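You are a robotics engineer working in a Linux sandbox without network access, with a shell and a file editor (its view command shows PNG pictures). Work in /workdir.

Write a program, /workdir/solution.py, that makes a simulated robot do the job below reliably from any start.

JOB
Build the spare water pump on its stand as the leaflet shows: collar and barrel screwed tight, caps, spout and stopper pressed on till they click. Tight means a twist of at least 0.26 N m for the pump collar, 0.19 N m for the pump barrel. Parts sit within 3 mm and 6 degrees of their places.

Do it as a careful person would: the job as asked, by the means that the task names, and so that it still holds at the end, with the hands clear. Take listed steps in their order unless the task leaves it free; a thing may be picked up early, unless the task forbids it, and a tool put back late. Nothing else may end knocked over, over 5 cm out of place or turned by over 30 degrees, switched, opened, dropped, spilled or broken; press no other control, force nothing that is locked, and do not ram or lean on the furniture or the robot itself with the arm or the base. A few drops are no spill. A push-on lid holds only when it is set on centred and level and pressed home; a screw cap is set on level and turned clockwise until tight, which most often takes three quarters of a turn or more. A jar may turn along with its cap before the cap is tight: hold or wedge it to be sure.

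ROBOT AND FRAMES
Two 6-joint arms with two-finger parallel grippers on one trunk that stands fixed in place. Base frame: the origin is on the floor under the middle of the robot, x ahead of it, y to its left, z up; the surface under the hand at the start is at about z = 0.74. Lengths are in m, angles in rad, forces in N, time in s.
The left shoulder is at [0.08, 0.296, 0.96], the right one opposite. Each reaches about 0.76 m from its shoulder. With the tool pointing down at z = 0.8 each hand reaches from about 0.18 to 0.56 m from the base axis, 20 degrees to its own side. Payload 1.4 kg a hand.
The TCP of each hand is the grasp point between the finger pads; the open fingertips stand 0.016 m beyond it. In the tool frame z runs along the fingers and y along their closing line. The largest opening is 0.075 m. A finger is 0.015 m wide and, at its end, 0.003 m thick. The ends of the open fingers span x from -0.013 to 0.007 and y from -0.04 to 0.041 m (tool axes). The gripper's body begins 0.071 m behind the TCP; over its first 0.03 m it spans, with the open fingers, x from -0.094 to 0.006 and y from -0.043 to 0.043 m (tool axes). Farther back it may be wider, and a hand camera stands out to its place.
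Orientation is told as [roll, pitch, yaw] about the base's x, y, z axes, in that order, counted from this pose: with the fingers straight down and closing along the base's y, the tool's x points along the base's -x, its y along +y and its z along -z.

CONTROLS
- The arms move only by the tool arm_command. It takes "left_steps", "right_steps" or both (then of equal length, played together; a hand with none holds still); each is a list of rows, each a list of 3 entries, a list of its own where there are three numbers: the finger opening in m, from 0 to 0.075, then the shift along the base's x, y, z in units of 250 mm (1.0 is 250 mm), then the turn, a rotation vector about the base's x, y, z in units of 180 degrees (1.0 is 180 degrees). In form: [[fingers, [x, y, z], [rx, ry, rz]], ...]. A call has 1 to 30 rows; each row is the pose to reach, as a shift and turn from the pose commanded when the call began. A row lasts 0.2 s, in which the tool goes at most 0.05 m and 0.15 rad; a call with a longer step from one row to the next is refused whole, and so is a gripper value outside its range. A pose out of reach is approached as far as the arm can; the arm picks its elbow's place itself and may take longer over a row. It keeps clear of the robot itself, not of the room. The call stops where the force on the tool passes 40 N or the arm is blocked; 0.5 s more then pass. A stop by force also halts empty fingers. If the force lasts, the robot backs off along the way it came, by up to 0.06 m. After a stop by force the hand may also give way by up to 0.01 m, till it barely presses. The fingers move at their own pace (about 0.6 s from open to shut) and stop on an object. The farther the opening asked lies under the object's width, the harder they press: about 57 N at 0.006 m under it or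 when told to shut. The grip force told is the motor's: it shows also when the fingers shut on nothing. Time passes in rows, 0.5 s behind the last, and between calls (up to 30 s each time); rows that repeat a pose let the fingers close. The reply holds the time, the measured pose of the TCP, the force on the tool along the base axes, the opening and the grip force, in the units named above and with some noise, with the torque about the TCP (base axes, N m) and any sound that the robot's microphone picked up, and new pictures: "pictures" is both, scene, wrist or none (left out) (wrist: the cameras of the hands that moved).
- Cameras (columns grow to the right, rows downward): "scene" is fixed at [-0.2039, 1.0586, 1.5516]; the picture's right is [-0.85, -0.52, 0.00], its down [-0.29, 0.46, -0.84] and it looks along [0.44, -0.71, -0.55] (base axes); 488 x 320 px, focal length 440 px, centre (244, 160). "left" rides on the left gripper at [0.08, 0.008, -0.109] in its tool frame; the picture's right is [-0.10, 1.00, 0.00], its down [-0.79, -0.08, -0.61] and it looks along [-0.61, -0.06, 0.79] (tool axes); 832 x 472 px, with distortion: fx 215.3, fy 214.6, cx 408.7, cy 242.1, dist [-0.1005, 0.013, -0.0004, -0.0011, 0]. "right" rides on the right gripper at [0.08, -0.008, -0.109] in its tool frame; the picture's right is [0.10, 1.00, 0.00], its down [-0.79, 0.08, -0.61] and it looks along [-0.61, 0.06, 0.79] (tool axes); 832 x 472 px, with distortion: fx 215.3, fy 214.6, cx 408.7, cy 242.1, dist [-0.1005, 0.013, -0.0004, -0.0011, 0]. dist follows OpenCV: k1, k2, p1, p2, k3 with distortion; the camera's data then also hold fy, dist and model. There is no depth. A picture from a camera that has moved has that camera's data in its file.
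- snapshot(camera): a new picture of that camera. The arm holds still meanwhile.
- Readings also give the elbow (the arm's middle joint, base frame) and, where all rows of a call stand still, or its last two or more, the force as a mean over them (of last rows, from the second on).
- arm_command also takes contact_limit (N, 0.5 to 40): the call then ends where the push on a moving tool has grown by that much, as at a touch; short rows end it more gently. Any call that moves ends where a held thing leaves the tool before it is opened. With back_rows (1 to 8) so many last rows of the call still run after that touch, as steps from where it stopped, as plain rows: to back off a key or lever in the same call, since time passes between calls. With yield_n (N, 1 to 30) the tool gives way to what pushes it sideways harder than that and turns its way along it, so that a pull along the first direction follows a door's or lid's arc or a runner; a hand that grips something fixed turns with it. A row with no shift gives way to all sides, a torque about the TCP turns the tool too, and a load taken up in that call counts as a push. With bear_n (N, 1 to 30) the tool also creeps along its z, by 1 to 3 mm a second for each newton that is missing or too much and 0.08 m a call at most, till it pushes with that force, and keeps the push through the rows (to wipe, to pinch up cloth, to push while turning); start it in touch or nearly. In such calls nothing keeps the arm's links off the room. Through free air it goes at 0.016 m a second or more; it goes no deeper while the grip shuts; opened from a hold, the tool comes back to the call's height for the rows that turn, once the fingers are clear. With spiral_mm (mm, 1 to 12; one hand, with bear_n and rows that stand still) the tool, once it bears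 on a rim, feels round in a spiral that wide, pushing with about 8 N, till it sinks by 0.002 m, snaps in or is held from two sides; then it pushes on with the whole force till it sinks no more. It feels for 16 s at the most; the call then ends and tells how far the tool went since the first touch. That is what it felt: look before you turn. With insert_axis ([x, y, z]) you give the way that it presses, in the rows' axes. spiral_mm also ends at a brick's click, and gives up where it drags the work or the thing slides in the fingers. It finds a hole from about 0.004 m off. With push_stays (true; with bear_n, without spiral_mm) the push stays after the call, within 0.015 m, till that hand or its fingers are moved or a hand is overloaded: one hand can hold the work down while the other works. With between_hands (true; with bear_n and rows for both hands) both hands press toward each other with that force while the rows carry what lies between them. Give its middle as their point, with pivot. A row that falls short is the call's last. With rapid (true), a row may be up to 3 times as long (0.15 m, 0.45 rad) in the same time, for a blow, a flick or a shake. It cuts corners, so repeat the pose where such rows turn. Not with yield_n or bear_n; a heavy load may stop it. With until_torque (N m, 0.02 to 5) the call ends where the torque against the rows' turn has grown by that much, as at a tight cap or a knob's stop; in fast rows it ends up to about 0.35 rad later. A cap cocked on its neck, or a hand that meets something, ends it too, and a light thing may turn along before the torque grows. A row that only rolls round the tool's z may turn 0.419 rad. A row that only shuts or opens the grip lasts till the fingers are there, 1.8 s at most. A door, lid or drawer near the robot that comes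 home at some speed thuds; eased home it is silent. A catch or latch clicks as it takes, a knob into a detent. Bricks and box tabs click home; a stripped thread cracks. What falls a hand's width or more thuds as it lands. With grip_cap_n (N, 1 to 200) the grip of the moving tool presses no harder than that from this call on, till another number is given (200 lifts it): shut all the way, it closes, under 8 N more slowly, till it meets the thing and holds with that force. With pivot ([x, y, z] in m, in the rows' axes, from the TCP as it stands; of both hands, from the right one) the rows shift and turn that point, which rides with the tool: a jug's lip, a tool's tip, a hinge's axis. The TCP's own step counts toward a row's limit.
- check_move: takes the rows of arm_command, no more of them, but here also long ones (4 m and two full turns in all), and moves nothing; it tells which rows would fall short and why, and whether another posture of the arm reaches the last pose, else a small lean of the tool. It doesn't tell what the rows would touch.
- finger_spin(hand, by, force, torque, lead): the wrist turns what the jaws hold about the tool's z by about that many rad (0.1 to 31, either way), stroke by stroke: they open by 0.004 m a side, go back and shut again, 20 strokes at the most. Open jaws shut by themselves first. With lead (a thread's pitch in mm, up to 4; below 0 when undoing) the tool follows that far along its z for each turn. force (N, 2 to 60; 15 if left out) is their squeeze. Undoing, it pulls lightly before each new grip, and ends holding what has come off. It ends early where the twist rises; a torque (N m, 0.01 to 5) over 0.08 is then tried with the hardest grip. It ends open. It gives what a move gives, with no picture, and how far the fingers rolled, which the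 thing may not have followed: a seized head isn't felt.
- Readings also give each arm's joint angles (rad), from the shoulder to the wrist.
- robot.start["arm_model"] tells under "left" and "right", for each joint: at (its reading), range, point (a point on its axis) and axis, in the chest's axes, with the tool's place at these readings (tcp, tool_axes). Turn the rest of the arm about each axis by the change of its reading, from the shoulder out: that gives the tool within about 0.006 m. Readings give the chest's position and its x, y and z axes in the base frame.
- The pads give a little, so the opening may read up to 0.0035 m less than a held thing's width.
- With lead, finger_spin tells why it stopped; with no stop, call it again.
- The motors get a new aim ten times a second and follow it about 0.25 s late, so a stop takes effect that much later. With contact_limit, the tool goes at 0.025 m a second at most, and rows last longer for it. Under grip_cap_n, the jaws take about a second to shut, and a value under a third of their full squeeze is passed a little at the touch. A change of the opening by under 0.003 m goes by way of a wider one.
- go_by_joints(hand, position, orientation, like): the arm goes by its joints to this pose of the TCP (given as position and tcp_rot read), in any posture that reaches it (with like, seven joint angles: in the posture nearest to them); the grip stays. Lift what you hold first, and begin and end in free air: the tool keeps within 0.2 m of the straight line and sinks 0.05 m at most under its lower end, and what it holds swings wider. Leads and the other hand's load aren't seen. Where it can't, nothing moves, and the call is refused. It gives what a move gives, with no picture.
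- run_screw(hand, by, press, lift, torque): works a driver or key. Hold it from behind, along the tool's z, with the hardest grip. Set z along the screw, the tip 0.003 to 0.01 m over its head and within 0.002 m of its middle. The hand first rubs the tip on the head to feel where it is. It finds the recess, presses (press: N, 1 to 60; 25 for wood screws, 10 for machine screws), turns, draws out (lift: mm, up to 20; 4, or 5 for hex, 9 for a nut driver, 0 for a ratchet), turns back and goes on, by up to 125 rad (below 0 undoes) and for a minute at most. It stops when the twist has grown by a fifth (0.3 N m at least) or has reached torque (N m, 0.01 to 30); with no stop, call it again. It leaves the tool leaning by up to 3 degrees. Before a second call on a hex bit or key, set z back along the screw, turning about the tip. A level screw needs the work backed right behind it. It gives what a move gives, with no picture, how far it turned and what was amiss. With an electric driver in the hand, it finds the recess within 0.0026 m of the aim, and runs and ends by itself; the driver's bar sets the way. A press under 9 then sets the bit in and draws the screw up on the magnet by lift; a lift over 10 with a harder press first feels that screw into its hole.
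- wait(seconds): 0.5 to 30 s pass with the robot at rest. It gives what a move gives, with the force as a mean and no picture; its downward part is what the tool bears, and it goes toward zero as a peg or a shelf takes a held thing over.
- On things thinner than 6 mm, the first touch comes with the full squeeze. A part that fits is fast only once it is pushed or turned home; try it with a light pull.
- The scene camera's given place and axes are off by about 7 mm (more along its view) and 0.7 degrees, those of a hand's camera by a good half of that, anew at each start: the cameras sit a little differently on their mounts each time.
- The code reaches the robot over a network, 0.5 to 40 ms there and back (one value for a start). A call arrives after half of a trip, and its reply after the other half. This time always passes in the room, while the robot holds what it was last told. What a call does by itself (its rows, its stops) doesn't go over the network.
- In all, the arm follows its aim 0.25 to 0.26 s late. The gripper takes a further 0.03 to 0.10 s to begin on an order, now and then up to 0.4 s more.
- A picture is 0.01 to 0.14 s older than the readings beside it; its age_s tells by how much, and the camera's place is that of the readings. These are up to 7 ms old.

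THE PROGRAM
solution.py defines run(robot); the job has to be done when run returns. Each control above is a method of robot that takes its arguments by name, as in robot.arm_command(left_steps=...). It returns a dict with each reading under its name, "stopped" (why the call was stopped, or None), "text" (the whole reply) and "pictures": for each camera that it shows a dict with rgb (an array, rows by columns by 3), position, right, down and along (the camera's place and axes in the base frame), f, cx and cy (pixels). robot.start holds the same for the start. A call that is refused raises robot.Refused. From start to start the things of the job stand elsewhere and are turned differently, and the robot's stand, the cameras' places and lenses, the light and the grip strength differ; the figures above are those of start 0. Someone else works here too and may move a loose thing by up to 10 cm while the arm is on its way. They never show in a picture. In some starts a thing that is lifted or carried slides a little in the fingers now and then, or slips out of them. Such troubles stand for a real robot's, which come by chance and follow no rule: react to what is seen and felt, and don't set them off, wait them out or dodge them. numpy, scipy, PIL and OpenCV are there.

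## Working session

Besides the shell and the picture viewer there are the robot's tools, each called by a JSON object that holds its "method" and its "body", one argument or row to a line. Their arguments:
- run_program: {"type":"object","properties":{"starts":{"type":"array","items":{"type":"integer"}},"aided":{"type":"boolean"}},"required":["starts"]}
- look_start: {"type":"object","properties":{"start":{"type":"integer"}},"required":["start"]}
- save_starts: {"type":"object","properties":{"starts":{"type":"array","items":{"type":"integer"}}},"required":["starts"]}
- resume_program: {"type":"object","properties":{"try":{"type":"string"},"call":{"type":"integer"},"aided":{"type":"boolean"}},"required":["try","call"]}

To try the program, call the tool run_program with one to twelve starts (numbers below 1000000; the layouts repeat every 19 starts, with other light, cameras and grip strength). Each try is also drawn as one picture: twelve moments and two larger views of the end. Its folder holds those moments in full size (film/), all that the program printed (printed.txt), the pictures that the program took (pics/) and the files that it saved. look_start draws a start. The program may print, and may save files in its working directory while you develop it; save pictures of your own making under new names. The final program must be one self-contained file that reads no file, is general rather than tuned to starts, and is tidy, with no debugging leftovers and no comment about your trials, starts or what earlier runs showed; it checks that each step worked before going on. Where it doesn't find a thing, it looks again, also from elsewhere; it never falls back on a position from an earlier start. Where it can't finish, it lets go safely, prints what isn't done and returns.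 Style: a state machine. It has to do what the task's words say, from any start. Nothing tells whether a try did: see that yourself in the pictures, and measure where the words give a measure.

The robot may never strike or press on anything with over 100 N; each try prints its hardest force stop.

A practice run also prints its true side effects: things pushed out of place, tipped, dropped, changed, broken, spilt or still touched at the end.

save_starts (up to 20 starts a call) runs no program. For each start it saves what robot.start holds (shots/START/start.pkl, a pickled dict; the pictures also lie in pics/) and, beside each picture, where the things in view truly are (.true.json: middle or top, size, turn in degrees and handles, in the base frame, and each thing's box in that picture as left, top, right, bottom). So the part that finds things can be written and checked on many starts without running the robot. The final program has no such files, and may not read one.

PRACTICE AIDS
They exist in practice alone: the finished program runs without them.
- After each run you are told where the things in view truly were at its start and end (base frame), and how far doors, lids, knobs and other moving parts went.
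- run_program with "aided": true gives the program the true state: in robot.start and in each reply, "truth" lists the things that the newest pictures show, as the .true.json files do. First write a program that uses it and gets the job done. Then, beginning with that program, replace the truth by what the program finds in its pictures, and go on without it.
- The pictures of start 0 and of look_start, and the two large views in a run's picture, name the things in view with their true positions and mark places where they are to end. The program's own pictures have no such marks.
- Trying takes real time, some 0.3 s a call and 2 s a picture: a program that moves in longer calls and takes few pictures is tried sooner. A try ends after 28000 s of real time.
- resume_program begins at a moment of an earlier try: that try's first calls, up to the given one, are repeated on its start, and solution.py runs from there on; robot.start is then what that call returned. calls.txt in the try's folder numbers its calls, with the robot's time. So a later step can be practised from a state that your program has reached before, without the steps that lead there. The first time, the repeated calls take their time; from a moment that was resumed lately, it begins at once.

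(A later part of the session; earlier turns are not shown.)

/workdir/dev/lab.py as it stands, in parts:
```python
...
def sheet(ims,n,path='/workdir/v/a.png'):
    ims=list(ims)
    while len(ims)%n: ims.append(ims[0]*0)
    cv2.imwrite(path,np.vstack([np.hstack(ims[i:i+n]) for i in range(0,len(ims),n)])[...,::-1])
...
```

{"method": "run_program", "body": {
  "starts": [0,1,2,3,4,5,6,7,8,9],
  "aided": true
}}

```text
start 0: the program ran to its end; ended at 10 s after 12 calls; force stops 0; side effects: none; picture: runs/026_start0/film.png
truly, at the start (base frame, m): pump stand middle [0.428, 0.158, 0.794], turned -179.0 degrees; neck seal middle [0.293, 0.393, 0.754], turned 64.0 degrees; dip tube middle [0.223, 0.268, 0.791], turned 111.0 degrees; valve pin middle [0.248, 0.33, 0.758], turned 155.0 degrees; coil spring middle [0.269, 0.205, 0.766], turned -142.0 degrees; pump bellows middle [0.275, 0.085, 0.769], turned -76.0 degrees; pump plunger middle [0.336, 0.032, 0.769], turned 179.0 degrees; pump collar middle [0.475, 0.396, 0.766], turned -108.0 degrees; valve cap middle [0.292, 0.143, 0.76], turned 155.0 degrees; pump barrel middle [0.403, -0.029, 0.774], turned -94.0 degrees; push cap middle [0.324, -0.077, 0.758], turned -34.0 degrees; pump spout middle [0.308, -0.141, 0.784], turned -90.0 degrees; vent stopper middle [0.217, 0.069, 0.761], turned 55.0 degrees; pump board middle [0.342, 0.099, 0.759], turned -90.0 degrees; pump leaflet middle [0.665, 0.138, 0.873], turned -90.0 degrees
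truly, at the end (base frame, m): pump stand middle [0.428, 0.158, 0.794], turned -179.0 degrees; neck seal middle [0.293, 0.393, 0.754], turned 64.0 degrees; dip tube middle [0.223, 0.268, 0.791], turned 111.0 degrees; valve pin middle [0.248, 0.33, 0.758], turned 155.0 degrees; coil spring middle [0.269, 0.205, 0.766], turned -142.0 degrees; pump bellows middle [0.275, 0.085, 0.769], turned -76.0 degrees; pump plunger middle [0.336, 0.032, 0.769], turned 179.0 degrees; pump collar middle [0.475, 0.396, 0.766], turned -108.0 degrees; valve cap middle [0.292, 0.143, 0.76], turned 155.0 degrees; pump barrel middle [0.403, -0.029, 0.774], turned -94.0 degrees; push cap middle [0.324, -0.077, 0.758], turned -34.0 degrees; pump spout middle [0.308, -0.141, 0.784], turned -90.0 degrees; vent stopper middle [0.217, 0.069, 0.761], turned 55.0 degrees; pump board middle [0.342, 0.099, 0.759], turned -90.0 degrees; pump leaflet middle [0.665, 0.138, 0.873], turned -90.0 degrees

start 1: the program ran to its end; ended at 10 s after 12 calls; force stops 0; side effects: none; picture: runs/026_start1/film.png
truly, at the start (base frame, m): pump stand middle [0.273, 0.069, 0.794], turned 52.0 degrees; neck seal middle [0.314, 0.395, 0.754], turned -171.0 degrees; dip tube middle [0.489, 0.387, 0.791], turned -13.0 degrees; valve pin middle [0.297, 0.543, 0.758], turned 151.0 degrees; coil spring middle [0.468, 0.479, 0.766], turned 134.0 degrees; pump bellows middle [0.434, -0.022, 0.769], turned -66.0 degrees; pump plunger middle [0.276, -0.217, 0.769], turned -157.0 degrees; pump collar middle [0.37, 0.293, 0.766], turned 76.0 degrees; valve cap middle [0.205, 0.454, 0.76], turned -86.0 degrees; pump barrel middle [0.392, -0.226, 0.774], turned -141.0 degrees; push cap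 middle [0.27, 0.249, 0.758], turned 155.0 degrees; pump spout middle [0.304, -0.082, 0.784], turned -90.0 degrees; vent stopper middle [0.213, -0.118, 0.761], turned 66.0 degrees; pump board middle [0.338, 0.158, 0.759], turned -90.0 degrees; pump leaflet middle [0.665, 0.129, 0.873], turned -93.0 degrees; white lead middle [0.444, -0.44, 0.743]
truly, at the end (base frame, m): pump stand middle [0.273, 0.069, 0.794], turned 52.0 degrees; neck seal middle [0.314, 0.395, 0.754], turned -171.0 degrees; dip tube middle [0.489, 0.387, 0.791], turned -13.0 degrees; valve pin middle [0.297, 0.543, 0.758], turned 151.0 degrees; coil spring middle [0.468, 0.479, 0.766], turned 134.0 degrees; pump bellows middle [0.434, -0.022, 0.769], turned -66.0 degrees; pump plunger middle [0.276, -0.217, 0.769], turned -157.0 degrees; pump collar middle [0.37, 0.293, 0.766], turned 76.0 degrees; valve cap middle [0.205, 0.454, 0.76], turned -86.0 degrees; pump barrel middle [0.392, -0.226, 0.774], turned -141.0 degrees; push cap middle [0.27, 0.249, 0.758], turned 155.0 degrees; pump spout middle [0.304, -0.082, 0.784], turned -90.0 degrees; vent stopper middle [0.213, -0.118, 0.761], turned 66.0 degrees; pump board middle [0.338, 0.158, 0.759], turned -90.0 degrees; pump leaflet middle [0.665, 0.129, 0.873], turned -93.0 degrees

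start 2: the program ran to its end; ended at 10 s after 12 calls; force stops 0; side effects: none; picture: runs/026_start2/film.png
truly, at the start (base frame, m): pump stand middle [0.348, 0.017, 0.794], turned -21.0 degrees; neck seal middle [0.195, -0.007, 0.754], turned -174.0 degrees; dip tube middle [0.405, 0.309, 0.791], turned 26.0 degrees; valve pin middle [0.329, 0.41, 0.758], turned -82.0 degrees; coil spring middle [0.236, 0.422, 0.766], turned -148.0 degrees; pump bellows middle [0.621, -0.131, 0.76], turned 168.0 degrees; pump plunger middle [0.398, -0.166, 0.769], turned 46.0 degrees; pump collar middle [0.232, 0.16, 0.766], turned -103.0 degrees; valve cap middle [0.365, 0.24, 0.76], turned -122.0 degrees; pump barrel middle [0.23, -0.279, 0.774], turned -158.0 degrees; push cap middle [0.252, 0.24, 0.758], turned 5.0 degrees; pump spout middle [0.292, -0.155, 0.784], turned -91.0 degrees; vent stopper middle [0.471, -0.252, 0.761], turned 60.0 degrees; pump board middle [0.33, 0.084, 0.759], turned -91.0 degrees; pump leaflet middle [0.649, 0.172, 0.873], turned -101.0 degrees; white lead middle [0.444, -0.49, 0.743]
truly, at the end (base frame, m): pump stand middle [0.348, 0.017, 0.794], turned -21.0 degrees; neck seal middle [0.195, -0.007, 0.754], turned -174.0 degrees; dip tube middle [0.405, 0.309, 0.791], turned 26.0 degrees; valve pin middle [0.329, 0.41, 0.758], turned -82.0 degrees; coil spring middle [0.236, 0.422, 0.766], turned -148.0 degrees; pump bellows middle [0.621, -0.131, 0.76], turned 168.0 degrees; pump plunger middle [0.398, -0.166, 0.769], turned 46.0 degrees; pump collar middle [0.232, 0.16, 0.766], turned -103.0 degrees; valve cap middle [0.365, 0.24, 0.76], turned -122.0 degrees; pump barrel middle [0.23, -0.279, 0.774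], turned -158.0 degrees; push cap middle [0.252, 0.24, 0.758], turned 5.0 degrees; pump spout middle [0.292, -0.155, 0.784], turned -91.0 degrees; vent stopper middle [0.471, -0.252, 0.761], turned 60.0 degrees; pump board middle [0.33, 0.084, 0.759], turned -91.0 degrees; pump leaflet middle [0.649, 0.172, 0.873], turned -101.0 degrees

start 3: the program ran to its end; ended at 10 s after 12 calls; force stops 0; side effects: none; picture: runs/026_start3/film.png
truly, at the start (base frame, m): pump stand middle [0.481, 0.025, 0.794], turned -94.0 degrees; neck seal middle [0.303, 0.198, 0.754], turned -80.0 degrees; dip tube middle [0.438, 0.403, 0.791], turned -40.0 degrees; valve pin middle [0.391, -0.097, 0.758], turned 81.0 degrees; coil spring middle [0.312, 0.306, 0.766], turned -105.0 degrees; pump bellows middle [0.312, -0.168, 0.769], turned 143.0 degrees; pump plunger middle [0.458, -0.258, 0.769], turned 71.0 degrees; pump collar middle [0.442, 0.21, 0.766], turned 103.0 degrees; valve cap middle [0.657, 0.254, 0.751], turned -120.0 degrees; pump barrel middle [0.539, -0.4, 0.772], turned 119.0 degrees; push cap middle [0.39, -0.187, 0.758], turned -174.0 degrees; pump spout middle [0.354, -0.24, 0.784], turned -90.0 degrees; vent stopper middle [0.301, -0.399, 0.761], turned 38.0 degrees; pump board middle [0.388, 0.0, 0.759], turned -90.0 degrees; white lead middle [0.494, -0.59, 0.743]
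truly, at the end (base frame, m): pump stand middle [0.481, 0.025, 0.794], turned -94.0 degrees; neck seal middle [0.303, 0.198, 0.754], turned -80.0 degrees; dip tube middle [0.438, 0.403, 0.791], turned -40.0 degrees; valve pin middle [0.391, -0.097, 0.758], turned 81.0 degrees; coil spring middle [0.312, 0.306, 0.766], turned -105.0 degrees; pump bellows middle [0.312, -0.168, 0.769], turned 143.0 degrees; pump plunger middle [0.458, -0.258, 0.769], turned 71.0 degrees; pump collar middle [0.442, 0.21, 0.766], turned 103.0 degrees; valve cap middle [0.657, 0.254, 0.751], turned -120.0 degrees; pump barrel middle [0.539, -0.4, 0.772], turned 119.0 degrees; push cap middle [0.39, -0.187, 0.758], turned -174.0 degrees; pump spout middle [0.354, -0.24, 0.784], turned -90.0 degrees; vent stopper middle [0.301, -0.399, 0.761], turned 38.0 degrees; pump board middle [0.388, 0.0, 0.759], turned -90.0 degrees; pump leaflet middle [0.694, -0.04, 0.873], turned -93.0 degrees

start 4: the program ran to its end; ended at 10 s after 12 calls; force stops 0; side effects: none; picture: runs/026_start4/film.png
truly, at the start (base frame, m): pump stand middle [0.401, 0.003, 0.794], turned -134.0 degrees; neck seal middle [0.468, 0.351, 0.754], turned 167.0 degrees; dip tube middle [0.243, 0.243, 0.791], turned -157.0 degrees; valve pin middle [0.491, 0.217, 0.758], turned 84.0 degrees; coil spring middle [0.516, 0.264, 0.762], turned 122.0 degrees; pump bellows middle [0.339, -0.406, 0.769], turned 25.0 degrees; pump plunger middle [0.464, -0.423, 0.766], turned 65.0 degrees; pump collar middle [0.224, 0.061, 0.766], turned 88.0 degrees; valve cap middle [0.297, 0.361, 0.76], turned -43.0 degrees; pump barrel middle [0.366, -0.162, 0.774], turned -174.0 degrees; push cap middle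 [0.466, -0.257, 0.758], turned 54.0 degrees; pump spout middle [0.303, -0.24, 0.784], turned -90.0 degrees; vent stopper middle [0.198, -0.187, 0.761], turned -24.0 degrees; pump board middle [0.338, 0.0, 0.759], turned -90.0 degrees; pump leaflet middle [0.64, -0.097, 0.873], turned -87.0 degrees
truly, at the end (base frame, m): pump stand middle [0.401, 0.003, 0.794], turned -134.0 degrees; neck seal middle [0.468, 0.351, 0.754], turned 167.0 degrees; dip tube middle [0.243, 0.243, 0.791], turned -157.0 degrees; valve pin middle [0.491, 0.217, 0.758], turned 84.0 degrees; coil spring middle [0.516, 0.264, 0.762], turned 122.0 degrees; pump bellows middle [0.339, -0.406, 0.769], turned 25.0 degrees; pump plunger middle [0.464, -0.423, 0.766], turned 65.0 degrees; pump collar middle [0.224, 0.061, 0.766], turned 88.0 degrees; valve cap middle [0.297, 0.361, 0.76], turned -43.0 degrees; pump barrel middle [0.366, -0.162, 0.774], turned -174.0 degrees; push cap middle [0.466, -0.257, 0.758], turned 54.0 degrees; pump spout middle [0.303, -0.24, 0.784], turned -90.0 degrees; vent stopper middle [0.198, -0.187, 0.761], turned -24.0 degrees; pump board middle [0.338, 0.0, 0.759], turned -90.0 degrees; pump leaflet middle [0.64, -0.097, 0.873], turned -87.0 degrees

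start 5: the program ran to its end; ended at 10 s after 12 calls; force stops 0; side effects: none; picture: runs/026_start5/film.png
truly, at the start (base frame, m): pump stand middle [0.426, 0.161, 0.794], turned -90.0 degrees; neck seal middle [0.51, 0.277, 0.754], turned -8.0 degrees; dip tube middle [0.256, 0.41, 0.791], turned 7.0 degrees; valve pin middle [0.395, 0.568, 0.758], turned -123.0 degrees; coil spring middle [0.318, 0.399, 0.766], turned -47.0 degrees; pump bellows middle [0.24, 0.132, 0.769], turned 135.0 degrees; pump plunger middle [0.287, 0.02, 0.769], turned -114.0 degrees; pump collar middle [0.417, 0.38, 0.766], turned -73.0 degrees; valve cap middle [0.501, 0.444, 0.76], turned 72.0 degrees; pump barrel middle [0.466, 0.036, 0.774], turned -24.0 degrees; push cap middle [0.312, 0.304, 0.758], turned -176.0 degrees; pump spout middle [0.34, -0.079, 0.784], turned -90.0 degrees; vent stopper middle [0.364, -0.204, 0.761], turned -43.0 degrees; pump board middle [0.376, 0.161, 0.759], turned -90.0 degrees; pump leaflet middle [0.695, 0.225, 0.873], turned -93.0 degrees
truly, at the end (base frame, m): pump stand middle [0.426, 0.161, 0.794], turned -90.0 degrees; neck seal middle [0.51, 0.277, 0.754], turned -8.0 degrees; dip tube middle [0.256, 0.41, 0.791], turned 7.0 degrees; valve pin middle [0.395, 0.568, 0.758], turned -123.0 degrees; coil spring middle [0.318, 0.399, 0.766], turned -47.0 degrees; pump bellows middle [0.24, 0.132, 0.769], turned 135.0 degrees; pump plunger middle [0.287, 0.02, 0.769], turned -114.0 degrees; pump collar middle [0.417, 0.38, 0.766], turned -73.0 degrees; valve cap middle [0.501, 0.444, 0.76], turned 72.0 degrees; pump barrel middle [0.466, 0.036, 0.774], turned -24.0 degrees; push cap middle [0.312, 0.304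, 0.758], turned -176.0 degrees; pump spout middle [0.34, -0.079, 0.784], turned -90.0 degrees; vent stopper middle [0.364, -0.204, 0.761], turned -43.0 degrees; pump board middle [0.376, 0.161, 0.759], turned -90.0 degrees; pump leaflet middle [0.695, 0.225, 0.873], turned -93.0 degrees

start 6: the program ran to its end; ended at 11 s after 12 calls; force stops 0; side effects: none; picture: runs/026_start6/film.png
truly, at the start (base frame, m): pump stand middle [0.424, 0.084, 0.794], turned -162.0 degrees; neck seal middle [0.254, 0.483, 0.754], turned -113.0 degrees; dip tube middle [0.199, 0.345, 0.791], turned 72.0 degrees; valve pin middle [0.25, 0.1, 0.758], turned 18.0 degrees; coil spring middle [0.555, 0.356, 0.757], turned 159.0 degrees; pump bellows middle [0.425, -0.081, 0.769], turned 111.0 degrees; pump plunger middle [0.245, 0.011, 0.769], turned -104.0 degrees; pump collar middle [0.414, 0.521, 0.764], turned -72.0 degrees; valve cap middle [0.391, 0.433, 0.76], turned -16.0 degrees; pump barrel middle [0.208, -0.191, 0.774], turned -24.0 degrees; push cap middle [0.266, 0.167, 0.758], turned 40.0 degrees; pump spout middle [0.304, -0.14, 0.784], turned -90.0 degrees; vent stopper middle [0.474, -0.212, 0.761], turned -144.0 degrees; pump board middle [0.338, 0.1, 0.759], turned -90.0 degrees
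truly, at the end (base frame, m): pump stand middle [0.424, 0.084, 0.794], turned -162.0 degrees; neck seal middle [0.254, 0.483, 0.754], turned -113.0 degrees; dip tube middle [0.199, 0.345, 0.791], turned 72.0 degrees; valve pin middle [0.25, 0.1, 0.758], turned 18.0 degrees; coil spring middle [0.555, 0.356, 0.757], turned 159.0 degrees; pump bellows middle [0.425, -0.081, 0.769], turned 111.0 degrees; pump plunger middle [0.245, 0.011, 0.769], turned -104.0 degrees; pump collar middle [0.414, 0.521, 0.764], turned -72.0 degrees; valve cap middle [0.391, 0.433, 0.76], turned -16.0 degrees; pump barrel middle [0.208, -0.191, 0.774], turned -24.0 degrees; push cap middle [0.266, 0.167, 0.758], turned 40.0 degrees; pump spout middle [0.304, -0.14, 0.784], turned -90.0 degrees; vent stopper middle [0.474, -0.212, 0.761], turned -144.0 degrees; pump board middle [0.338, 0.1, 0.759], turned -90.0 degrees; pump leaflet middle [0.641, 0.083, 0.873], turned -93.0 degrees

start 7: the program ran to its end; ended at 11 s after 12 calls; force stops 0; side effects: none; picture: runs/026_start7/film.png
truly, at the start (base frame, m): pump stand middle [0.385, 0.152, 0.794], turned -90.0 degrees; neck seal middle [0.282, 0.549, 0.754], turned 151.0 degrees; dip tube middle [0.48, 0.4, 0.791], turned 83.0 degrees; valve pin middle [0.468, 0.091, 0.758], turned -9.0 degrees; coil spring middle [0.341, 0.259, 0.766], turned 108.0 degrees; pump bellows middle [0.221, 0.202, 0.769], turned -170.0 degrees; pump plunger middle [0.393, -0.084, 0.769], turned -169.0 degrees; pump collar middle [0.438, 0.548, 0.766], turned 80.0 degrees; valve cap middle [0.26, 0.475, 0.76], turned -153.0 degrees; pump barrel middle [0.385, -0.193, 0.774], turned 38.0 degrees; push cap middle [0.353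, 0.348, 0.758], turned 110.0 degrees; pump spout middle [0.302, -0.089, 0.784], turned -90.0 degrees; vent stopper middle [0.341, -0.268, 0.752], turned 156.0 degrees; pump board middle [0.335, 0.151, 0.759], turned -90.0 degrees; white lead middle [0.444, -0.44, 0.743]; white plug middle [0.535, -0.404, 0.747], turned -90.0 degrees
truly, at the end (base frame, m): pump stand middle [0.385, 0.152, 0.794], turned -90.0 degrees; neck seal middle [0.282, 0.549, 0.754], turned 151.0 degrees; dip tube middle [0.48, 0.4, 0.791], turned 83.0 degrees; valve pin middle [0.468, 0.091, 0.758], turned -9.0 degrees; coil spring middle [0.341, 0.259, 0.766], turned 108.0 degrees; pump bellows middle [0.221, 0.202, 0.769], turned -170.0 degrees; pump plunger middle [0.393, -0.084, 0.769], turned -169.0 degrees; pump collar middle [0.438, 0.548, 0.766], turned 80.0 degrees; valve cap middle [0.26, 0.475, 0.76], turned -153.0 degrees; pump barrel middle [0.385, -0.193, 0.774], turned 38.0 degrees; push cap middle [0.353, 0.348, 0.758], turned 110.0 degrees; pump spout middle [0.302, -0.089, 0.784], turned -90.0 degrees; vent stopper middle [0.341, -0.268, 0.752], turned 156.0 degrees; pump board middle [0.335, 0.151, 0.759], turned -90.0 degrees; pump leaflet middle [0.63, 0.189, 0.873], turned -90.0 degrees

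start 8: the program ran to its end; ended at 10 s after 12 calls; force stops 0; side effects: none; picture: runs/026_start8/film.png
truly, at the start (base frame, m): pump stand middle [0.486, 0.157, 0.794], turned 73.0 degrees; neck seal middle [0.36, 0.165, 0.754], turned 107.0 degrees; dip tube middle [0.323, 0.539, 0.791], turned -150.0 degrees; valve pin middle [0.561, 0.05, 0.758], turned -77.0 degrees; coil spring middle [0.553, 0.38, 0.766], turned -70.0 degrees; pump bellows middle [0.301, 0.058, 0.769], turned -3.0 degrees; pump plunger middle [0.468, -0.172, 0.769], turned 174.0 degrees; pump collar middle [0.334, 0.261, 0.766], turned 159.0 degrees; valve cap middle [0.498, 0.386, 0.76], turned 173.0 degrees; pump barrel middle [0.335, -0.123, 0.774], turned -106.0 degrees; push cap middle [0.438, 0.351, 0.758], turned 107.0 degrees; pump spout middle [0.404, -0.04, 0.784], turned -90.0 degrees; vent stopper middle [0.358, 0.037, 0.761], turned 12.0 degrees; pump board middle [0.438, 0.2, 0.759], turned -90.0 degrees; white lead middle [0.544, -0.39, 0.743]; pump leaflet middle [0.721, 0.273, 0.873], turned -88.0 degrees
truly, at the end (base frame, m): pump stand middle [0.486, 0.157, 0.794], turned 73.0 degrees; neck seal middle [0.36, 0.165, 0.754], turned 107.0 degrees; dip tube middle [0.323, 0.539, 0.791], turned -150.0 degrees; valve pin middle [0.561, 0.05, 0.758], turned -77.0 degrees; coil spring middle [0.553, 0.38, 0.766], turned -70.0 degrees; pump bellows middle [0.301, 0.058, 0.769], turned -3.0 degrees; pump plunger middle [0.468, -0.172, 0.769], turned 174.0 degrees; pump collar middle [0.334, 0.261, 0.766], turned 159.0 degrees; valve cap middle [0.498, 0.386, 0.76], turned 173.0 degrees; pump barrel middle [0.335, -0.123, 0.774], turned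 -106.0 degrees; push cap middle [0.438, 0.351, 0.758], turned 107.0 degrees; pump spout middle [0.404, -0.04, 0.784], turned -90.0 degrees; vent stopper middle [0.358, 0.037, 0.761], turned 12.0 degrees; pump board middle [0.438, 0.2, 0.759], turned -90.0 degrees; pump leaflet middle [0.721, 0.273, 0.873], turned -88.0 degrees

start 9: the program ran to its end; ended at 11 s after 12 calls; force stops 0; side effects: none; picture: runs/026_start9/film.png
truly, at the start (base frame, m): pump stand middle [0.488, 0.2, 0.794], turned -90.0 degrees; neck seal middle [0.509, 0.585, 0.754], turned 75.0 degrees; dip tube middle [0.592, 0.503, 0.791], turned 90.0 degrees; valve pin middle [0.57, 0.288, 0.758], turned -54.0 degrees; coil spring middle [0.362, 0.265, 0.766], turned 141.0 degrees; pump bellows middle [0.42, -0.19, 0.769], turned 55.0 degrees; pump plunger middle [0.657, -0.142, 0.76], turned -160.0 degrees; pump collar middle [0.367, 0.578, 0.766], turned -44.0 degrees; valve cap middle [0.523, 0.31, 0.76], turned -17.0 degrees; pump barrel middle [0.485, -0.096, 0.774], turned -16.0 degrees; push cap middle [0.365, 0.085, 0.758], turned -125.0 degrees; pump spout middle [0.404, -0.04, 0.784], turned -90.0 degrees; vent stopper middle [0.481, -0.001, 0.761], turned 112.0 degrees; white lead middle [0.544, -0.39, 0.743]; white plug middle [0.635, -0.426, 0.747], turned -90.0 degrees; white plug middle [0.635, -0.354, 0.747], turned -90.0 degrees
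truly, at the end (base frame, m): pump stand middle [0.488, 0.2, 0.794], turned -90.0 degrees; neck seal middle [0.509, 0.585, 0.754], turned 75.0 degrees; dip tube middle [0.592, 0.503, 0.791], turned 90.0 degrees; valve pin middle [0.57, 0.288, 0.758], turned -54.0 degrees; coil spring middle [0.362, 0.265, 0.766], turned 141.0 degrees; pump bellows middle [0.42, -0.19, 0.769], turned 55.0 degrees; pump plunger middle [0.657, -0.142, 0.76], turned -160.0 degrees; pump collar middle [0.367, 0.578, 0.766], turned -44.0 degrees; valve cap middle [0.523, 0.31, 0.76], turned -17.0 degrees; pump barrel middle [0.485, -0.096, 0.774], turned -16.0 degrees; push cap middle [0.365, 0.085, 0.758], turned -125.0 degrees; pump spout middle [0.404, -0.04, 0.784], turned -90.0 degrees; vent stopper middle [0.481, -0.001, 0.761], turned 112.0 degrees; pump board middle [0.438, 0.2, 0.759], turned -90.0 degrees; pump leaflet middle [0.739, 0.141, 0.873], turned -90.0 degrees
```

{"method": "run_program", "body": {
  "starts": [10,11,12,13,14,15,16,17,18],
  "aided": true
}}

```text
start 10: the program ran to its end; ended at 10 s after 12 calls; force stops 0; side effects: none; picture: runs/027_start10/film.png
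truly, at the start (base frame, m): pump stand middle [0.353, 0.015, 0.794], turned -102.0 degrees; neck seal middle [0.224, 0.355, 0.754], turned 175.0 degrees; dip tube middle [0.228, 0.421, 0.791], turned 0.0 degrees; valve pin middle [0.392, 0.468, 0.758], turned 151.0 degrees; coil spring middle [0.347, 0.575, 0.762], turned 38.0 degrees; pump bellows middle [0.449, -0.107, 0.769], turned -95.0 degrees; pump plunger middle [0.271, -0.244, 0.769], turned -161.0 degrees; pump collar middle [0.307, 0.293, 0.766], turned -154.0 degrees; valve cap middle [0.255, 0.181, 0.76], turned 153.0 degrees; pump barrel middle [0.495, -0.225, 0.774], turned 171.0 degrees; push cap middle [0.236, -0.012, 0.758], turned -94.0 degrees; pump spout middle [0.304, -0.09, 0.784], turned -90.0 degrees; vent stopper middle [0.216, 0.05, 0.761], turned 13.0 degrees; pump board middle [0.338, 0.15, 0.759], turned -90.0 degrees; pump leaflet middle [0.649, 0.25, 0.873], turned -85.0 degrees
truly, at the end (base frame, m): pump stand middle [0.353, 0.015, 0.794], turned -102.0 degrees; neck seal middle [0.224, 0.355, 0.754], turned 175.0 degrees; dip tube middle [0.228, 0.421, 0.791], turned 0.0 degrees; valve pin middle [0.392, 0.468, 0.758], turned 151.0 degrees; coil spring middle [0.347, 0.575, 0.762], turned 38.0 degrees; pump bellows middle [0.449, -0.107, 0.769], turned -95.0 degrees; pump plunger middle [0.271, -0.244, 0.769], turned -161.0 degrees; pump collar middle [0.307, 0.293, 0.766], turned -154.0 degrees; valve cap middle [0.255, 0.181, 0.76], turned 153.0 degrees; pump barrel middle [0.495, -0.225, 0.774], turned 171.0 degrees; push cap middle [0.236, -0.012, 0.758], turned -94.0 degrees; pump spout middle [0.304, -0.09, 0.784], turned -90.0 degrees; vent stopper middle [0.216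, 0.05, 0.761], turned 13.0 degrees; pump board middle [0.338, 0.15, 0.759], turned -90.0 degrees; pump leaflet middle [0.649, 0.25, 0.873], turned -85.0 degrees

start 11: the program ran to its end; ended at 10 s after 12 calls; force stops 0; side effects: none; picture: runs/027_start11/film.png
truly, at the start (base frame, m): pump stand middle [0.348, 0.082, 0.794], turned 51.0 degrees; neck seal middle [0.211, 0.04, 0.754], turned 176.0 degrees; dip tube middle [0.452, 0.418, 0.791], turned -70.0 degrees; valve pin middle [0.472, 0.171, 0.758], turned 110.0 degrees; coil spring middle [0.222, 0.148, 0.766], turned 38.0 degrees; pump bellows middle [0.396, -0.268, 0.769], turned -144.0 degrees; pump plunger middle [0.411, -0.061, 0.769], turned -108.0 degrees; pump collar middle [0.233, 0.385, 0.766], turned -61.0 degrees; valve cap middle [0.489, 0.044, 0.76], turned -5.0 degrees; pump barrel middle [0.252, -0.109, 0.774], turned 134.0 degrees; push cap middle [0.532, -0.323, 0.749], turned -122.0 degrees; pump spout middle [0.304, -0.19, 0.784], turned -90.0 degrees; vent stopper middle [0.46, -0.241, 0.761], turned -163.0 degrees; pump board middle [0.338, 0.05, 0.759], turned -90.0 degrees; pump leaflet middle [0.636, -0.031, 0.873], turned -94.0 degrees
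truly, at the end (base frame, m): pump stand middle [0.348, 0.082, 0.794], turned 51.0 degrees; neck seal middle [0.211, 0.04, 0.754], turned 176.0 degrees; dip tube middle [0.452, 0.418, 0.791], turned -70.0 degrees; valve pin middle [0.472, 0.171, 0.758], turned 110.0 degrees; coil spring middle [0.222, 0.148, 0.766], turned 38.0 degrees; pump bellows middle [0.396, -0.268, 0.769], turned -144.0 degrees; pump plunger middle [0.411, -0.061, 0.769], turned -108.0 degrees; pump collar middle [0.233, 0.385, 0.766], turned -61.0 degrees; valve cap middle [0.489, 0.044, 0.76], turned -5.0 degrees; pump barrel middle [0.252, -0.109, 0.774], turned 134.0 degrees; push cap middle [0.532, -0.323, 0.749], turned -122.0 degrees; pump spout middle [0.304, -0.19, 0.784], turned -90.0 degrees; vent stopper middle [0.46, -0.241, 0.761], turned -163.0 degrees; pump board middle [0.338, 0.05, 0.759], turned -90.0 degrees; pump leaflet middle [0.636, -0.031, 0.873], turned -94.0 degrees

start 12: the program ran to its end; ended at 11 s after 12 calls; force stops 0; side effects: none; picture: runs/027_start12/film.png
truly, at the start (base frame, m): pump stand middle [0.526, -0.077, 0.794], turned -1.0 degrees; neck seal middle [0.461, 0.302, 0.754], turned 84.0 degrees; dip tube middle [0.565, 0.399, 0.791], turned 28.0 degrees; valve pin middle [0.459, 0.388, 0.758], turned -138.0 degrees; coil spring middle [0.352, 0.221, 0.766], turned 164.0 degrees; pump bellows middle [0.358, -0.005, 0.769], turned -167.0 degrees; pump plunger middle [0.414, -0.186, 0.769], turned -81.0 degrees; pump collar middle [0.383, 0.402, 0.766], turned -103.0 degrees; valve cap middle [0.321, 0.116, 0.76], turned 93.0 degrees; pump barrel middle [0.522, -0.287, 0.774], turned -26.0 degrees; push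 cap middle [0.492, -0.419, 0.755], turned 147.0 degrees; pump spout middle [0.403, -0.24, 0.784], turned -90.0 degrees; vent stopper middle [0.311, -0.178, 0.761], turned -138.0 degrees; pump board middle [0.438, 0.0, 0.759], turned -90.0 degrees
truly, at the end (base frame, m): pump stand middle [0.526, -0.077, 0.794], turned -1.0 degrees; neck seal middle [0.461, 0.302, 0.754], turned 84.0 degrees; dip tube middle [0.565, 0.399, 0.791], turned 28.0 degrees; valve pin middle [0.459, 0.388, 0.758], turned -138.0 degrees; coil spring middle [0.352, 0.221, 0.766], turned 164.0 degrees; pump bellows middle [0.358, -0.005, 0.769], turned -167.0 degrees; pump plunger middle [0.414, -0.186, 0.769], turned -81.0 degrees; pump collar middle [0.383, 0.402, 0.766], turned -103.0 degrees; valve cap middle [0.321, 0.116, 0.76], turned 93.0 degrees; pump barrel middle [0.522, -0.287, 0.774], turned -26.0 degrees; push cap middle [0.492, -0.419, 0.755], turned 147.0 degrees; pump spout middle [0.403, -0.24, 0.784], turned -90.0 degrees; vent stopper middle [0.311, -0.178, 0.761], turned -138.0 degrees; pump board middle [0.438, 0.0, 0.759], turned -90.0 degrees; pump leaflet middle [0.757, -0.016, 0.873], turned -96.0 degrees

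start 13: the program ran to its end; ended at 10 s after 12 calls; force stops 0; side effects: none; picture: runs/027_start13/film.png
truly, at the start (base frame, m): pump stand middle [0.433, 0.08, 0.794], turned 77.0 degrees; neck seal middle [0.289, 0.064, 0.754], turned 8.0 degrees; dip tube middle [0.353, 0.36, 0.791], turned 119.0 degrees; valve pin middle [0.397, 0.478, 0.749], turned 64.0 degrees; coil spring middle [0.244, 0.184, 0.766], turned 29.0 degrees; pump bellows middle [0.247, -0.102, 0.769], turned -91.0 degrees; pump plunger middle [0.465, -0.15, 0.769], turned -95.0 degrees; pump collar middle [0.485, 0.434, 0.766], turned 20.0 degrees; valve cap middle [0.263, 0.283, 0.76], turned -84.0 degrees; pump barrel middle [0.209, -0.196, 0.774], turned -122.0 degrees; push cap middle [0.556, -0.202, 0.749], turned -59.0 degrees; pump spout middle [0.304, -0.19, 0.784], turned -90.0 degrees; vent stopper middle [0.33, -0.349, 0.761], turned 36.0 degrees; pump board middle [0.338, 0.05, 0.759], turned -90.0 degrees; pump leaflet middle [0.64, 0.088, 0.873], turned -87.0 degrees
truly, at the end (base frame, m): pump stand middle [0.433, 0.08, 0.794], turned 77.0 degrees; neck seal middle [0.289, 0.064, 0.754], turned 8.0 degrees; dip tube middle [0.353, 0.36, 0.791], turned 119.0 degrees; valve pin middle [0.397, 0.478, 0.749], turned 64.0 degrees; coil spring middle [0.244, 0.184, 0.766], turned 29.0 degrees; pump bellows middle [0.247, -0.102, 0.769], turned -91.0 degrees; pump plunger middle [0.465, -0.15, 0.769], turned -95.0 degrees; pump collar middle [0.485, 0.434, 0.766], turned 20.0 degrees; valve cap middle [0.263, 0.283, 0.76], turned -84.0 degrees; pump barrel middle [0.209, -0.196, 0.774], turned -122.0 degrees; push cap middle [0.556, -0.202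, 0.749], turned -59.0 degrees; pump spout middle [0.304, -0.19, 0.784], turned -90.0 degrees; vent stopper middle [0.33, -0.349, 0.761], turned 36.0 degrees; pump board middle [0.338, 0.05, 0.759], turned -90.0 degrees; pump leaflet middle [0.64, 0.088, 0.873], turned -87.0 degrees

start 14: the program ran to its end; ended at 11 s after 12 calls; force stops 0; side effects: none; picture: runs/027_start14/film.png
truly, at the start (base frame, m): pump stand middle [0.555, -0.014, 0.794], turned -165.0 degrees; neck seal middle [0.353, 0.087, 0.754], turned -133.0 degrees; dip tube middle [0.436, 0.404, 0.791], turned -63.0 degrees; valve pin middle [0.549, 0.146, 0.758], turned -180.0 degrees; coil spring middle [0.632, 0.276, 0.766], turned -142.0 degrees; pump bellows middle [0.505, -0.404, 0.769], turned -171.0 degrees; pump plunger middle [0.355, -0.277, 0.769], turned 101.0 degrees; pump collar middle [0.571, 0.423, 0.763], turned -129.0 degrees; valve cap middle [0.583, 0.21, 0.76], turned -120.0 degrees; pump barrel middle [0.4, -0.16, 0.774], turned 179.0 degrees; push cap middle [0.616, -0.164, 0.758], turned 128.0 degrees; pump spout middle [0.453, -0.242, 0.784], turned -89.0 degrees; vent stopper middle [0.39, -0.017, 0.761], turned -71.0 degrees; pump board middle [0.483, -0.002, 0.759], turned -89.0 degrees
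truly, at the end (base frame, m): pump stand middle [0.555, -0.014, 0.794], turned -165.0 degrees; neck seal middle [0.353, 0.087, 0.754], turned -133.0 degrees; dip tube middle [0.436, 0.404, 0.791], turned -63.0 degrees; valve pin middle [0.549, 0.146, 0.758], turned -180.0 degrees; coil spring middle [0.632, 0.276, 0.766], turned -142.0 degrees; pump bellows middle [0.505, -0.404, 0.769], turned -171.0 degrees; pump plunger middle [0.355, -0.277, 0.769], turned 101.0 degrees; pump collar middle [0.571, 0.423, 0.763], turned -129.0 degrees; valve cap middle [0.583, 0.21, 0.76], turned -120.0 degrees; pump barrel middle [0.4, -0.16, 0.774], turned 179.0 degrees; push cap middle [0.616, -0.164, 0.758], turned 128.0 degrees; pump spout middle [0.453, -0.242, 0.784], turned -89.0 degrees; vent stopper middle [0.39, -0.017, 0.761], turned -71.0 degrees; pump board middle [0.483, -0.002, 0.759], turned -89.0 degrees

start 15: the program ran to its end; ended at 11 s after 12 calls; force stops 0; side effects: none; picture: runs/027_start15/film.png
truly, at the start (base frame, m): pump stand middle [0.504, 0.119, 0.794], turned -174.0 degrees; neck seal middle [0.574, 0.365, 0.754], turned -175.0 degrees; dip tube middle [0.377, 0.538, 0.791], turned -106.0 degrees; valve pin middle [0.333, -0.012, 0.758], turned 158.0 degrees; coil spring middle [0.407, 0.342, 0.766], turned -52.0 degrees; pump bellows middle [0.366, 0.131, 0.769], turned 43.0 degrees; pump plunger middle [0.378, -0.151, 0.769], turned 99.0 degrees; pump collar middle [0.676, 0.497, 0.757], turned -59.0 degrees; valve cap middle [0.347, 0.456, 0.76], turned -8.0 degrees; pump barrel middle [0.476, -0.208, 0.774], turned 61.0 degrees; push cap middle [0.513, 0.237, 0.758], turned 146.0 degrees; pump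 spout middle [0.404, -0.09, 0.784], turned -90.0 degrees; vent stopper middle [0.319, -0.179, 0.761], turned 146.0 degrees; pump board middle [0.438, 0.15, 0.759], turned -90.0 degrees
truly, at the end (base frame, m): pump stand middle [0.504, 0.119, 0.794], turned -174.0 degrees; neck seal middle [0.574, 0.365, 0.754], turned -175.0 degrees; dip tube middle [0.377, 0.538, 0.791], turned -106.0 degrees; valve pin middle [0.333, -0.012, 0.758], turned 158.0 degrees; coil spring middle [0.407, 0.342, 0.766], turned -52.0 degrees; pump bellows middle [0.366, 0.131, 0.769], turned 43.0 degrees; pump plunger middle [0.378, -0.151, 0.769], turned 99.0 degrees; pump collar middle [0.676, 0.497, 0.757], turned -59.0 degrees; valve cap middle [0.347, 0.456, 0.76], turned -8.0 degrees; pump barrel middle [0.476, -0.208, 0.774], turned 61.0 degrees; push cap middle [0.513, 0.237, 0.758], turned 146.0 degrees; pump spout middle [0.404, -0.09, 0.784], turned -90.0 degrees; vent stopper middle [0.319, -0.179, 0.761], turned 146.0 degrees; pump board middle [0.438, 0.15, 0.759], turned -90.0 degrees; pump leaflet middle [0.753, 0.148, 0.873], turned -95.0 degrees

start 16: the program ran to its end; ended at 10 s after 12 calls; force stops 0; side effects: none; picture: runs/027_start16/film.png
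truly, at the start (base frame, m): pump stand middle [0.369, -0.027, 0.794], turned 38.0 degrees; neck seal middle [0.318, 0.221, 0.754], turned -134.0 degrees; dip tube middle [0.339, 0.294, 0.791], turned -90.0 degrees; valve pin middle [0.531, 0.062, 0.758], turned -173.0 degrees; coil spring middle [0.403, 0.318, 0.766], turned -17.0 degrees; pump bellows middle [0.503, 0.194, 0.769], turned 80.0 degrees; pump plunger middle [0.549, -0.113, 0.769], turned -114.0 degrees; pump collar middle [0.531, 0.34, 0.766], turned 7.0 degrees; valve cap middle [0.328, 0.352, 0.76], turned 137.0 degrees; pump barrel middle [0.514, -0.352, 0.771], turned -95.0 degrees; push cap middle [0.367, 0.129, 0.758], turned 143.0 degrees; pump spout middle [0.405, -0.171, 0.784], turned -89.0 degrees; vent stopper middle [0.362, -0.334, 0.761], turned 126.0 degrees; white lead middle [0.544, -0.54, 0.743]; pump board middle [0.435, 0.069, 0.759], turned -89.0 degrees; white plug middle [0.635, -0.504, 0.747], turned -90.0 degrees
truly, at the end (base frame, m): pump stand middle [0.369, -0.027, 0.794], turned 38.0 degrees; neck seal middle [0.318, 0.221, 0.754], turned -134.0 degrees; dip tube middle [0.339, 0.294, 0.791], turned -90.0 degrees; valve pin middle [0.531, 0.062, 0.758], turned -173.0 degrees; coil spring middle [0.403, 0.318, 0.766], turned -17.0 degrees; pump bellows middle [0.503, 0.194, 0.769], turned 80.0 degrees; pump plunger middle [0.549, -0.113, 0.769], turned -114.0 degrees; pump collar middle [0.531, 0.34, 0.766], turned 7.0 degrees; valve cap middle [0.328, 0.352, 0.76], turned 137.0 degrees; pump barrel middle [0.514, -0.352, 0.771], turned -95.0 degrees; push cap middle [0.367, 0.129, 0.758], turned 143.0 degrees; pump spout middle [0.405, -0.171, 0.784], turned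 -89.0 degrees; vent stopper middle [0.362, -0.334, 0.761], turned 126.0 degrees; pump board middle [0.435, 0.069, 0.759], turned -89.0 degrees; pump leaflet middle [0.735, 0.032, 0.873], turned -88.0 degrees

start 17: the program ran to its end; ended at 11 s after 12 calls; force stops 0; side effects: none; picture: runs/027_start17/film.png
truly, at the start (base frame, m): pump stand middle [0.481, 0.004, 0.794], turned -102.0 degrees; neck seal middle [0.434, 0.439, 0.754], turned -152.0 degrees; dip tube middle [0.391, 0.175, 0.791], turned 117.0 degrees; valve pin middle [0.301, 0.383, 0.758], turned 106.0 degrees; coil spring middle [0.301, 0.09, 0.766], turned 50.0 degrees; pump bellows middle [0.278, -0.047, 0.769], turned 119.0 degrees; pump plunger middle [0.46, -0.351, 0.769], turned -106.0 degrees; pump collar middle [0.504, 0.276, 0.766], turned -24.0 degrees; valve cap middle [0.411, 0.372, 0.76], turned -62.0 degrees; pump barrel middle [0.545, -0.354, 0.77], turned 65.0 degrees; push cap middle [0.255, -0.215, 0.758], turned 8.0 degrees; pump spout middle [0.35, -0.19, 0.784], turned -91.0 degrees; vent stopper middle [0.26, -0.171, 0.761], turned 96.0 degrees; pump board middle [0.388, 0.05, 0.759], turned -91.0 degrees; white lead middle [0.494, -0.54, 0.743]; white plug middle [0.585, -0.504, 0.747], turned -90.0 degrees
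truly, at the end (base frame, m): pump stand middle [0.481, 0.004, 0.794], turned -102.0 degrees; neck seal middle [0.434, 0.439, 0.754], turned -152.0 degrees; dip tube middle [0.391, 0.175, 0.791], turned 117.0 degrees; valve pin middle [0.301, 0.383, 0.758], turned 106.0 degrees; coil spring middle [0.301, 0.09, 0.766], turned 50.0 degrees; pump bellows middle [0.278, -0.047, 0.769], turned 119.0 degrees; pump plunger middle [0.46, -0.351, 0.769], turned -106.0 degrees; pump collar middle [0.504, 0.276, 0.766], turned -24.0 degrees; valve cap middle [0.411, 0.372, 0.76], turned -62.0 degrees; pump barrel middle [0.545, -0.354, 0.77], turned 65.0 degrees; push cap middle [0.255, -0.215, 0.758], turned 8.0 degrees; pump spout middle [0.35, -0.19, 0.784], turned -91.0 degrees; vent stopper middle [0.26, -0.171, 0.761], turned 96.0 degrees; pump board middle [0.388, 0.05, 0.759], turned -91.0 degrees; pump leaflet middle [0.715, 0.037, 0.873], turned -94.0 degrees

start 18: the program ran to its end; ended at 9 s after 12 calls; force stops 0; side effects: none; picture: runs/027_start18/film.png
truly, at the start (base frame, m): pump stand middle [0.381, 0.039, 0.794], turned -89.0 degrees; neck seal middle [0.29, 0.301, 0.754], turned -123.0 degrees; dip tube middle [0.323, 0.417, 0.791], turned 83.0 degrees; valve pin middle [0.263, 0.235, 0.758], turned -168.0 degrees; coil spring middle [0.253, 0.119, 0.766], turned -57.0 degrees; pump bellows middle [0.51, -0.396, 0.76], turned -143.0 degrees; pump plunger middle [0.343, -0.295, 0.769], turned -98.0 degrees; pump collar middle [0.439, 0.32, 0.766], turned 149.0 degrees; valve cap middle [0.368, -0.078, 0.76], turned 36.0 degrees; pump barrel middle [0.519, -0.232, 0.77], turned -31.0 degrees; push cap middle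 [0.232, 0.021, 0.758], turned 98.0 degrees; pump spout middle [0.3, -0.202, 0.784], turned -89.0 degrees; vent stopper middle [0.267, -0.297, 0.761], turned -24.0 degrees; pump board middle [0.331, 0.038, 0.759], turned -89.0 degrees; pump leaflet middle [0.618, 0.052, 0.873], turned -92.0 degrees; white lead middle [0.444, -0.54, 0.743]
truly, at the end (base frame, m): pump stand middle [0.381, 0.039, 0.794], turned -89.0 degrees; neck seal middle [0.29, 0.301, 0.754], turned -123.0 degrees; dip tube middle [0.323, 0.417, 0.791], turned 83.0 degrees; valve pin middle [0.263, 0.235, 0.758], turned -168.0 degrees; coil spring middle [0.253, 0.119, 0.766], turned -57.0 degrees; pump bellows middle [0.51, -0.396, 0.76], turned -143.0 degrees; pump plunger middle [0.343, -0.295, 0.769], turned -98.0 degrees; pump collar middle [0.439, 0.32, 0.766], turned 149.0 degrees; valve cap middle [0.368, -0.078, 0.76], turned 36.0 degrees; pump barrel middle [0.519, -0.232, 0.77], turned -31.0 degrees; push cap middle [0.232, 0.021, 0.758], turned 98.0 degrees; pump spout middle [0.3, -0.202, 0.784], turned -89.0 degrees; pump board middle [0.331, 0.038, 0.759], turned -89.0 degrees; pump leaflet middle [0.618, 0.052, 0.873], turned -92.0 degrees
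```

```bash
cd /workdir/dev; cat >> lab.py <<'E'
def load_survey(n):
    return pickle.load(open(glob.glob(f'/workdir/runs/02[67]_start{n}/survey.pkl')[0],'rb'))
E
cat > t10.py <<'E'
from lab import *
st,log,T=load_survey(int(sys.argv[1]))
sheet([st['pictures'][s]['rgb'] for s in('left','right')]+[l[2]['rgb'] for l in log],2)
E
python3 t10.py 3
```

```text
(no output)
```

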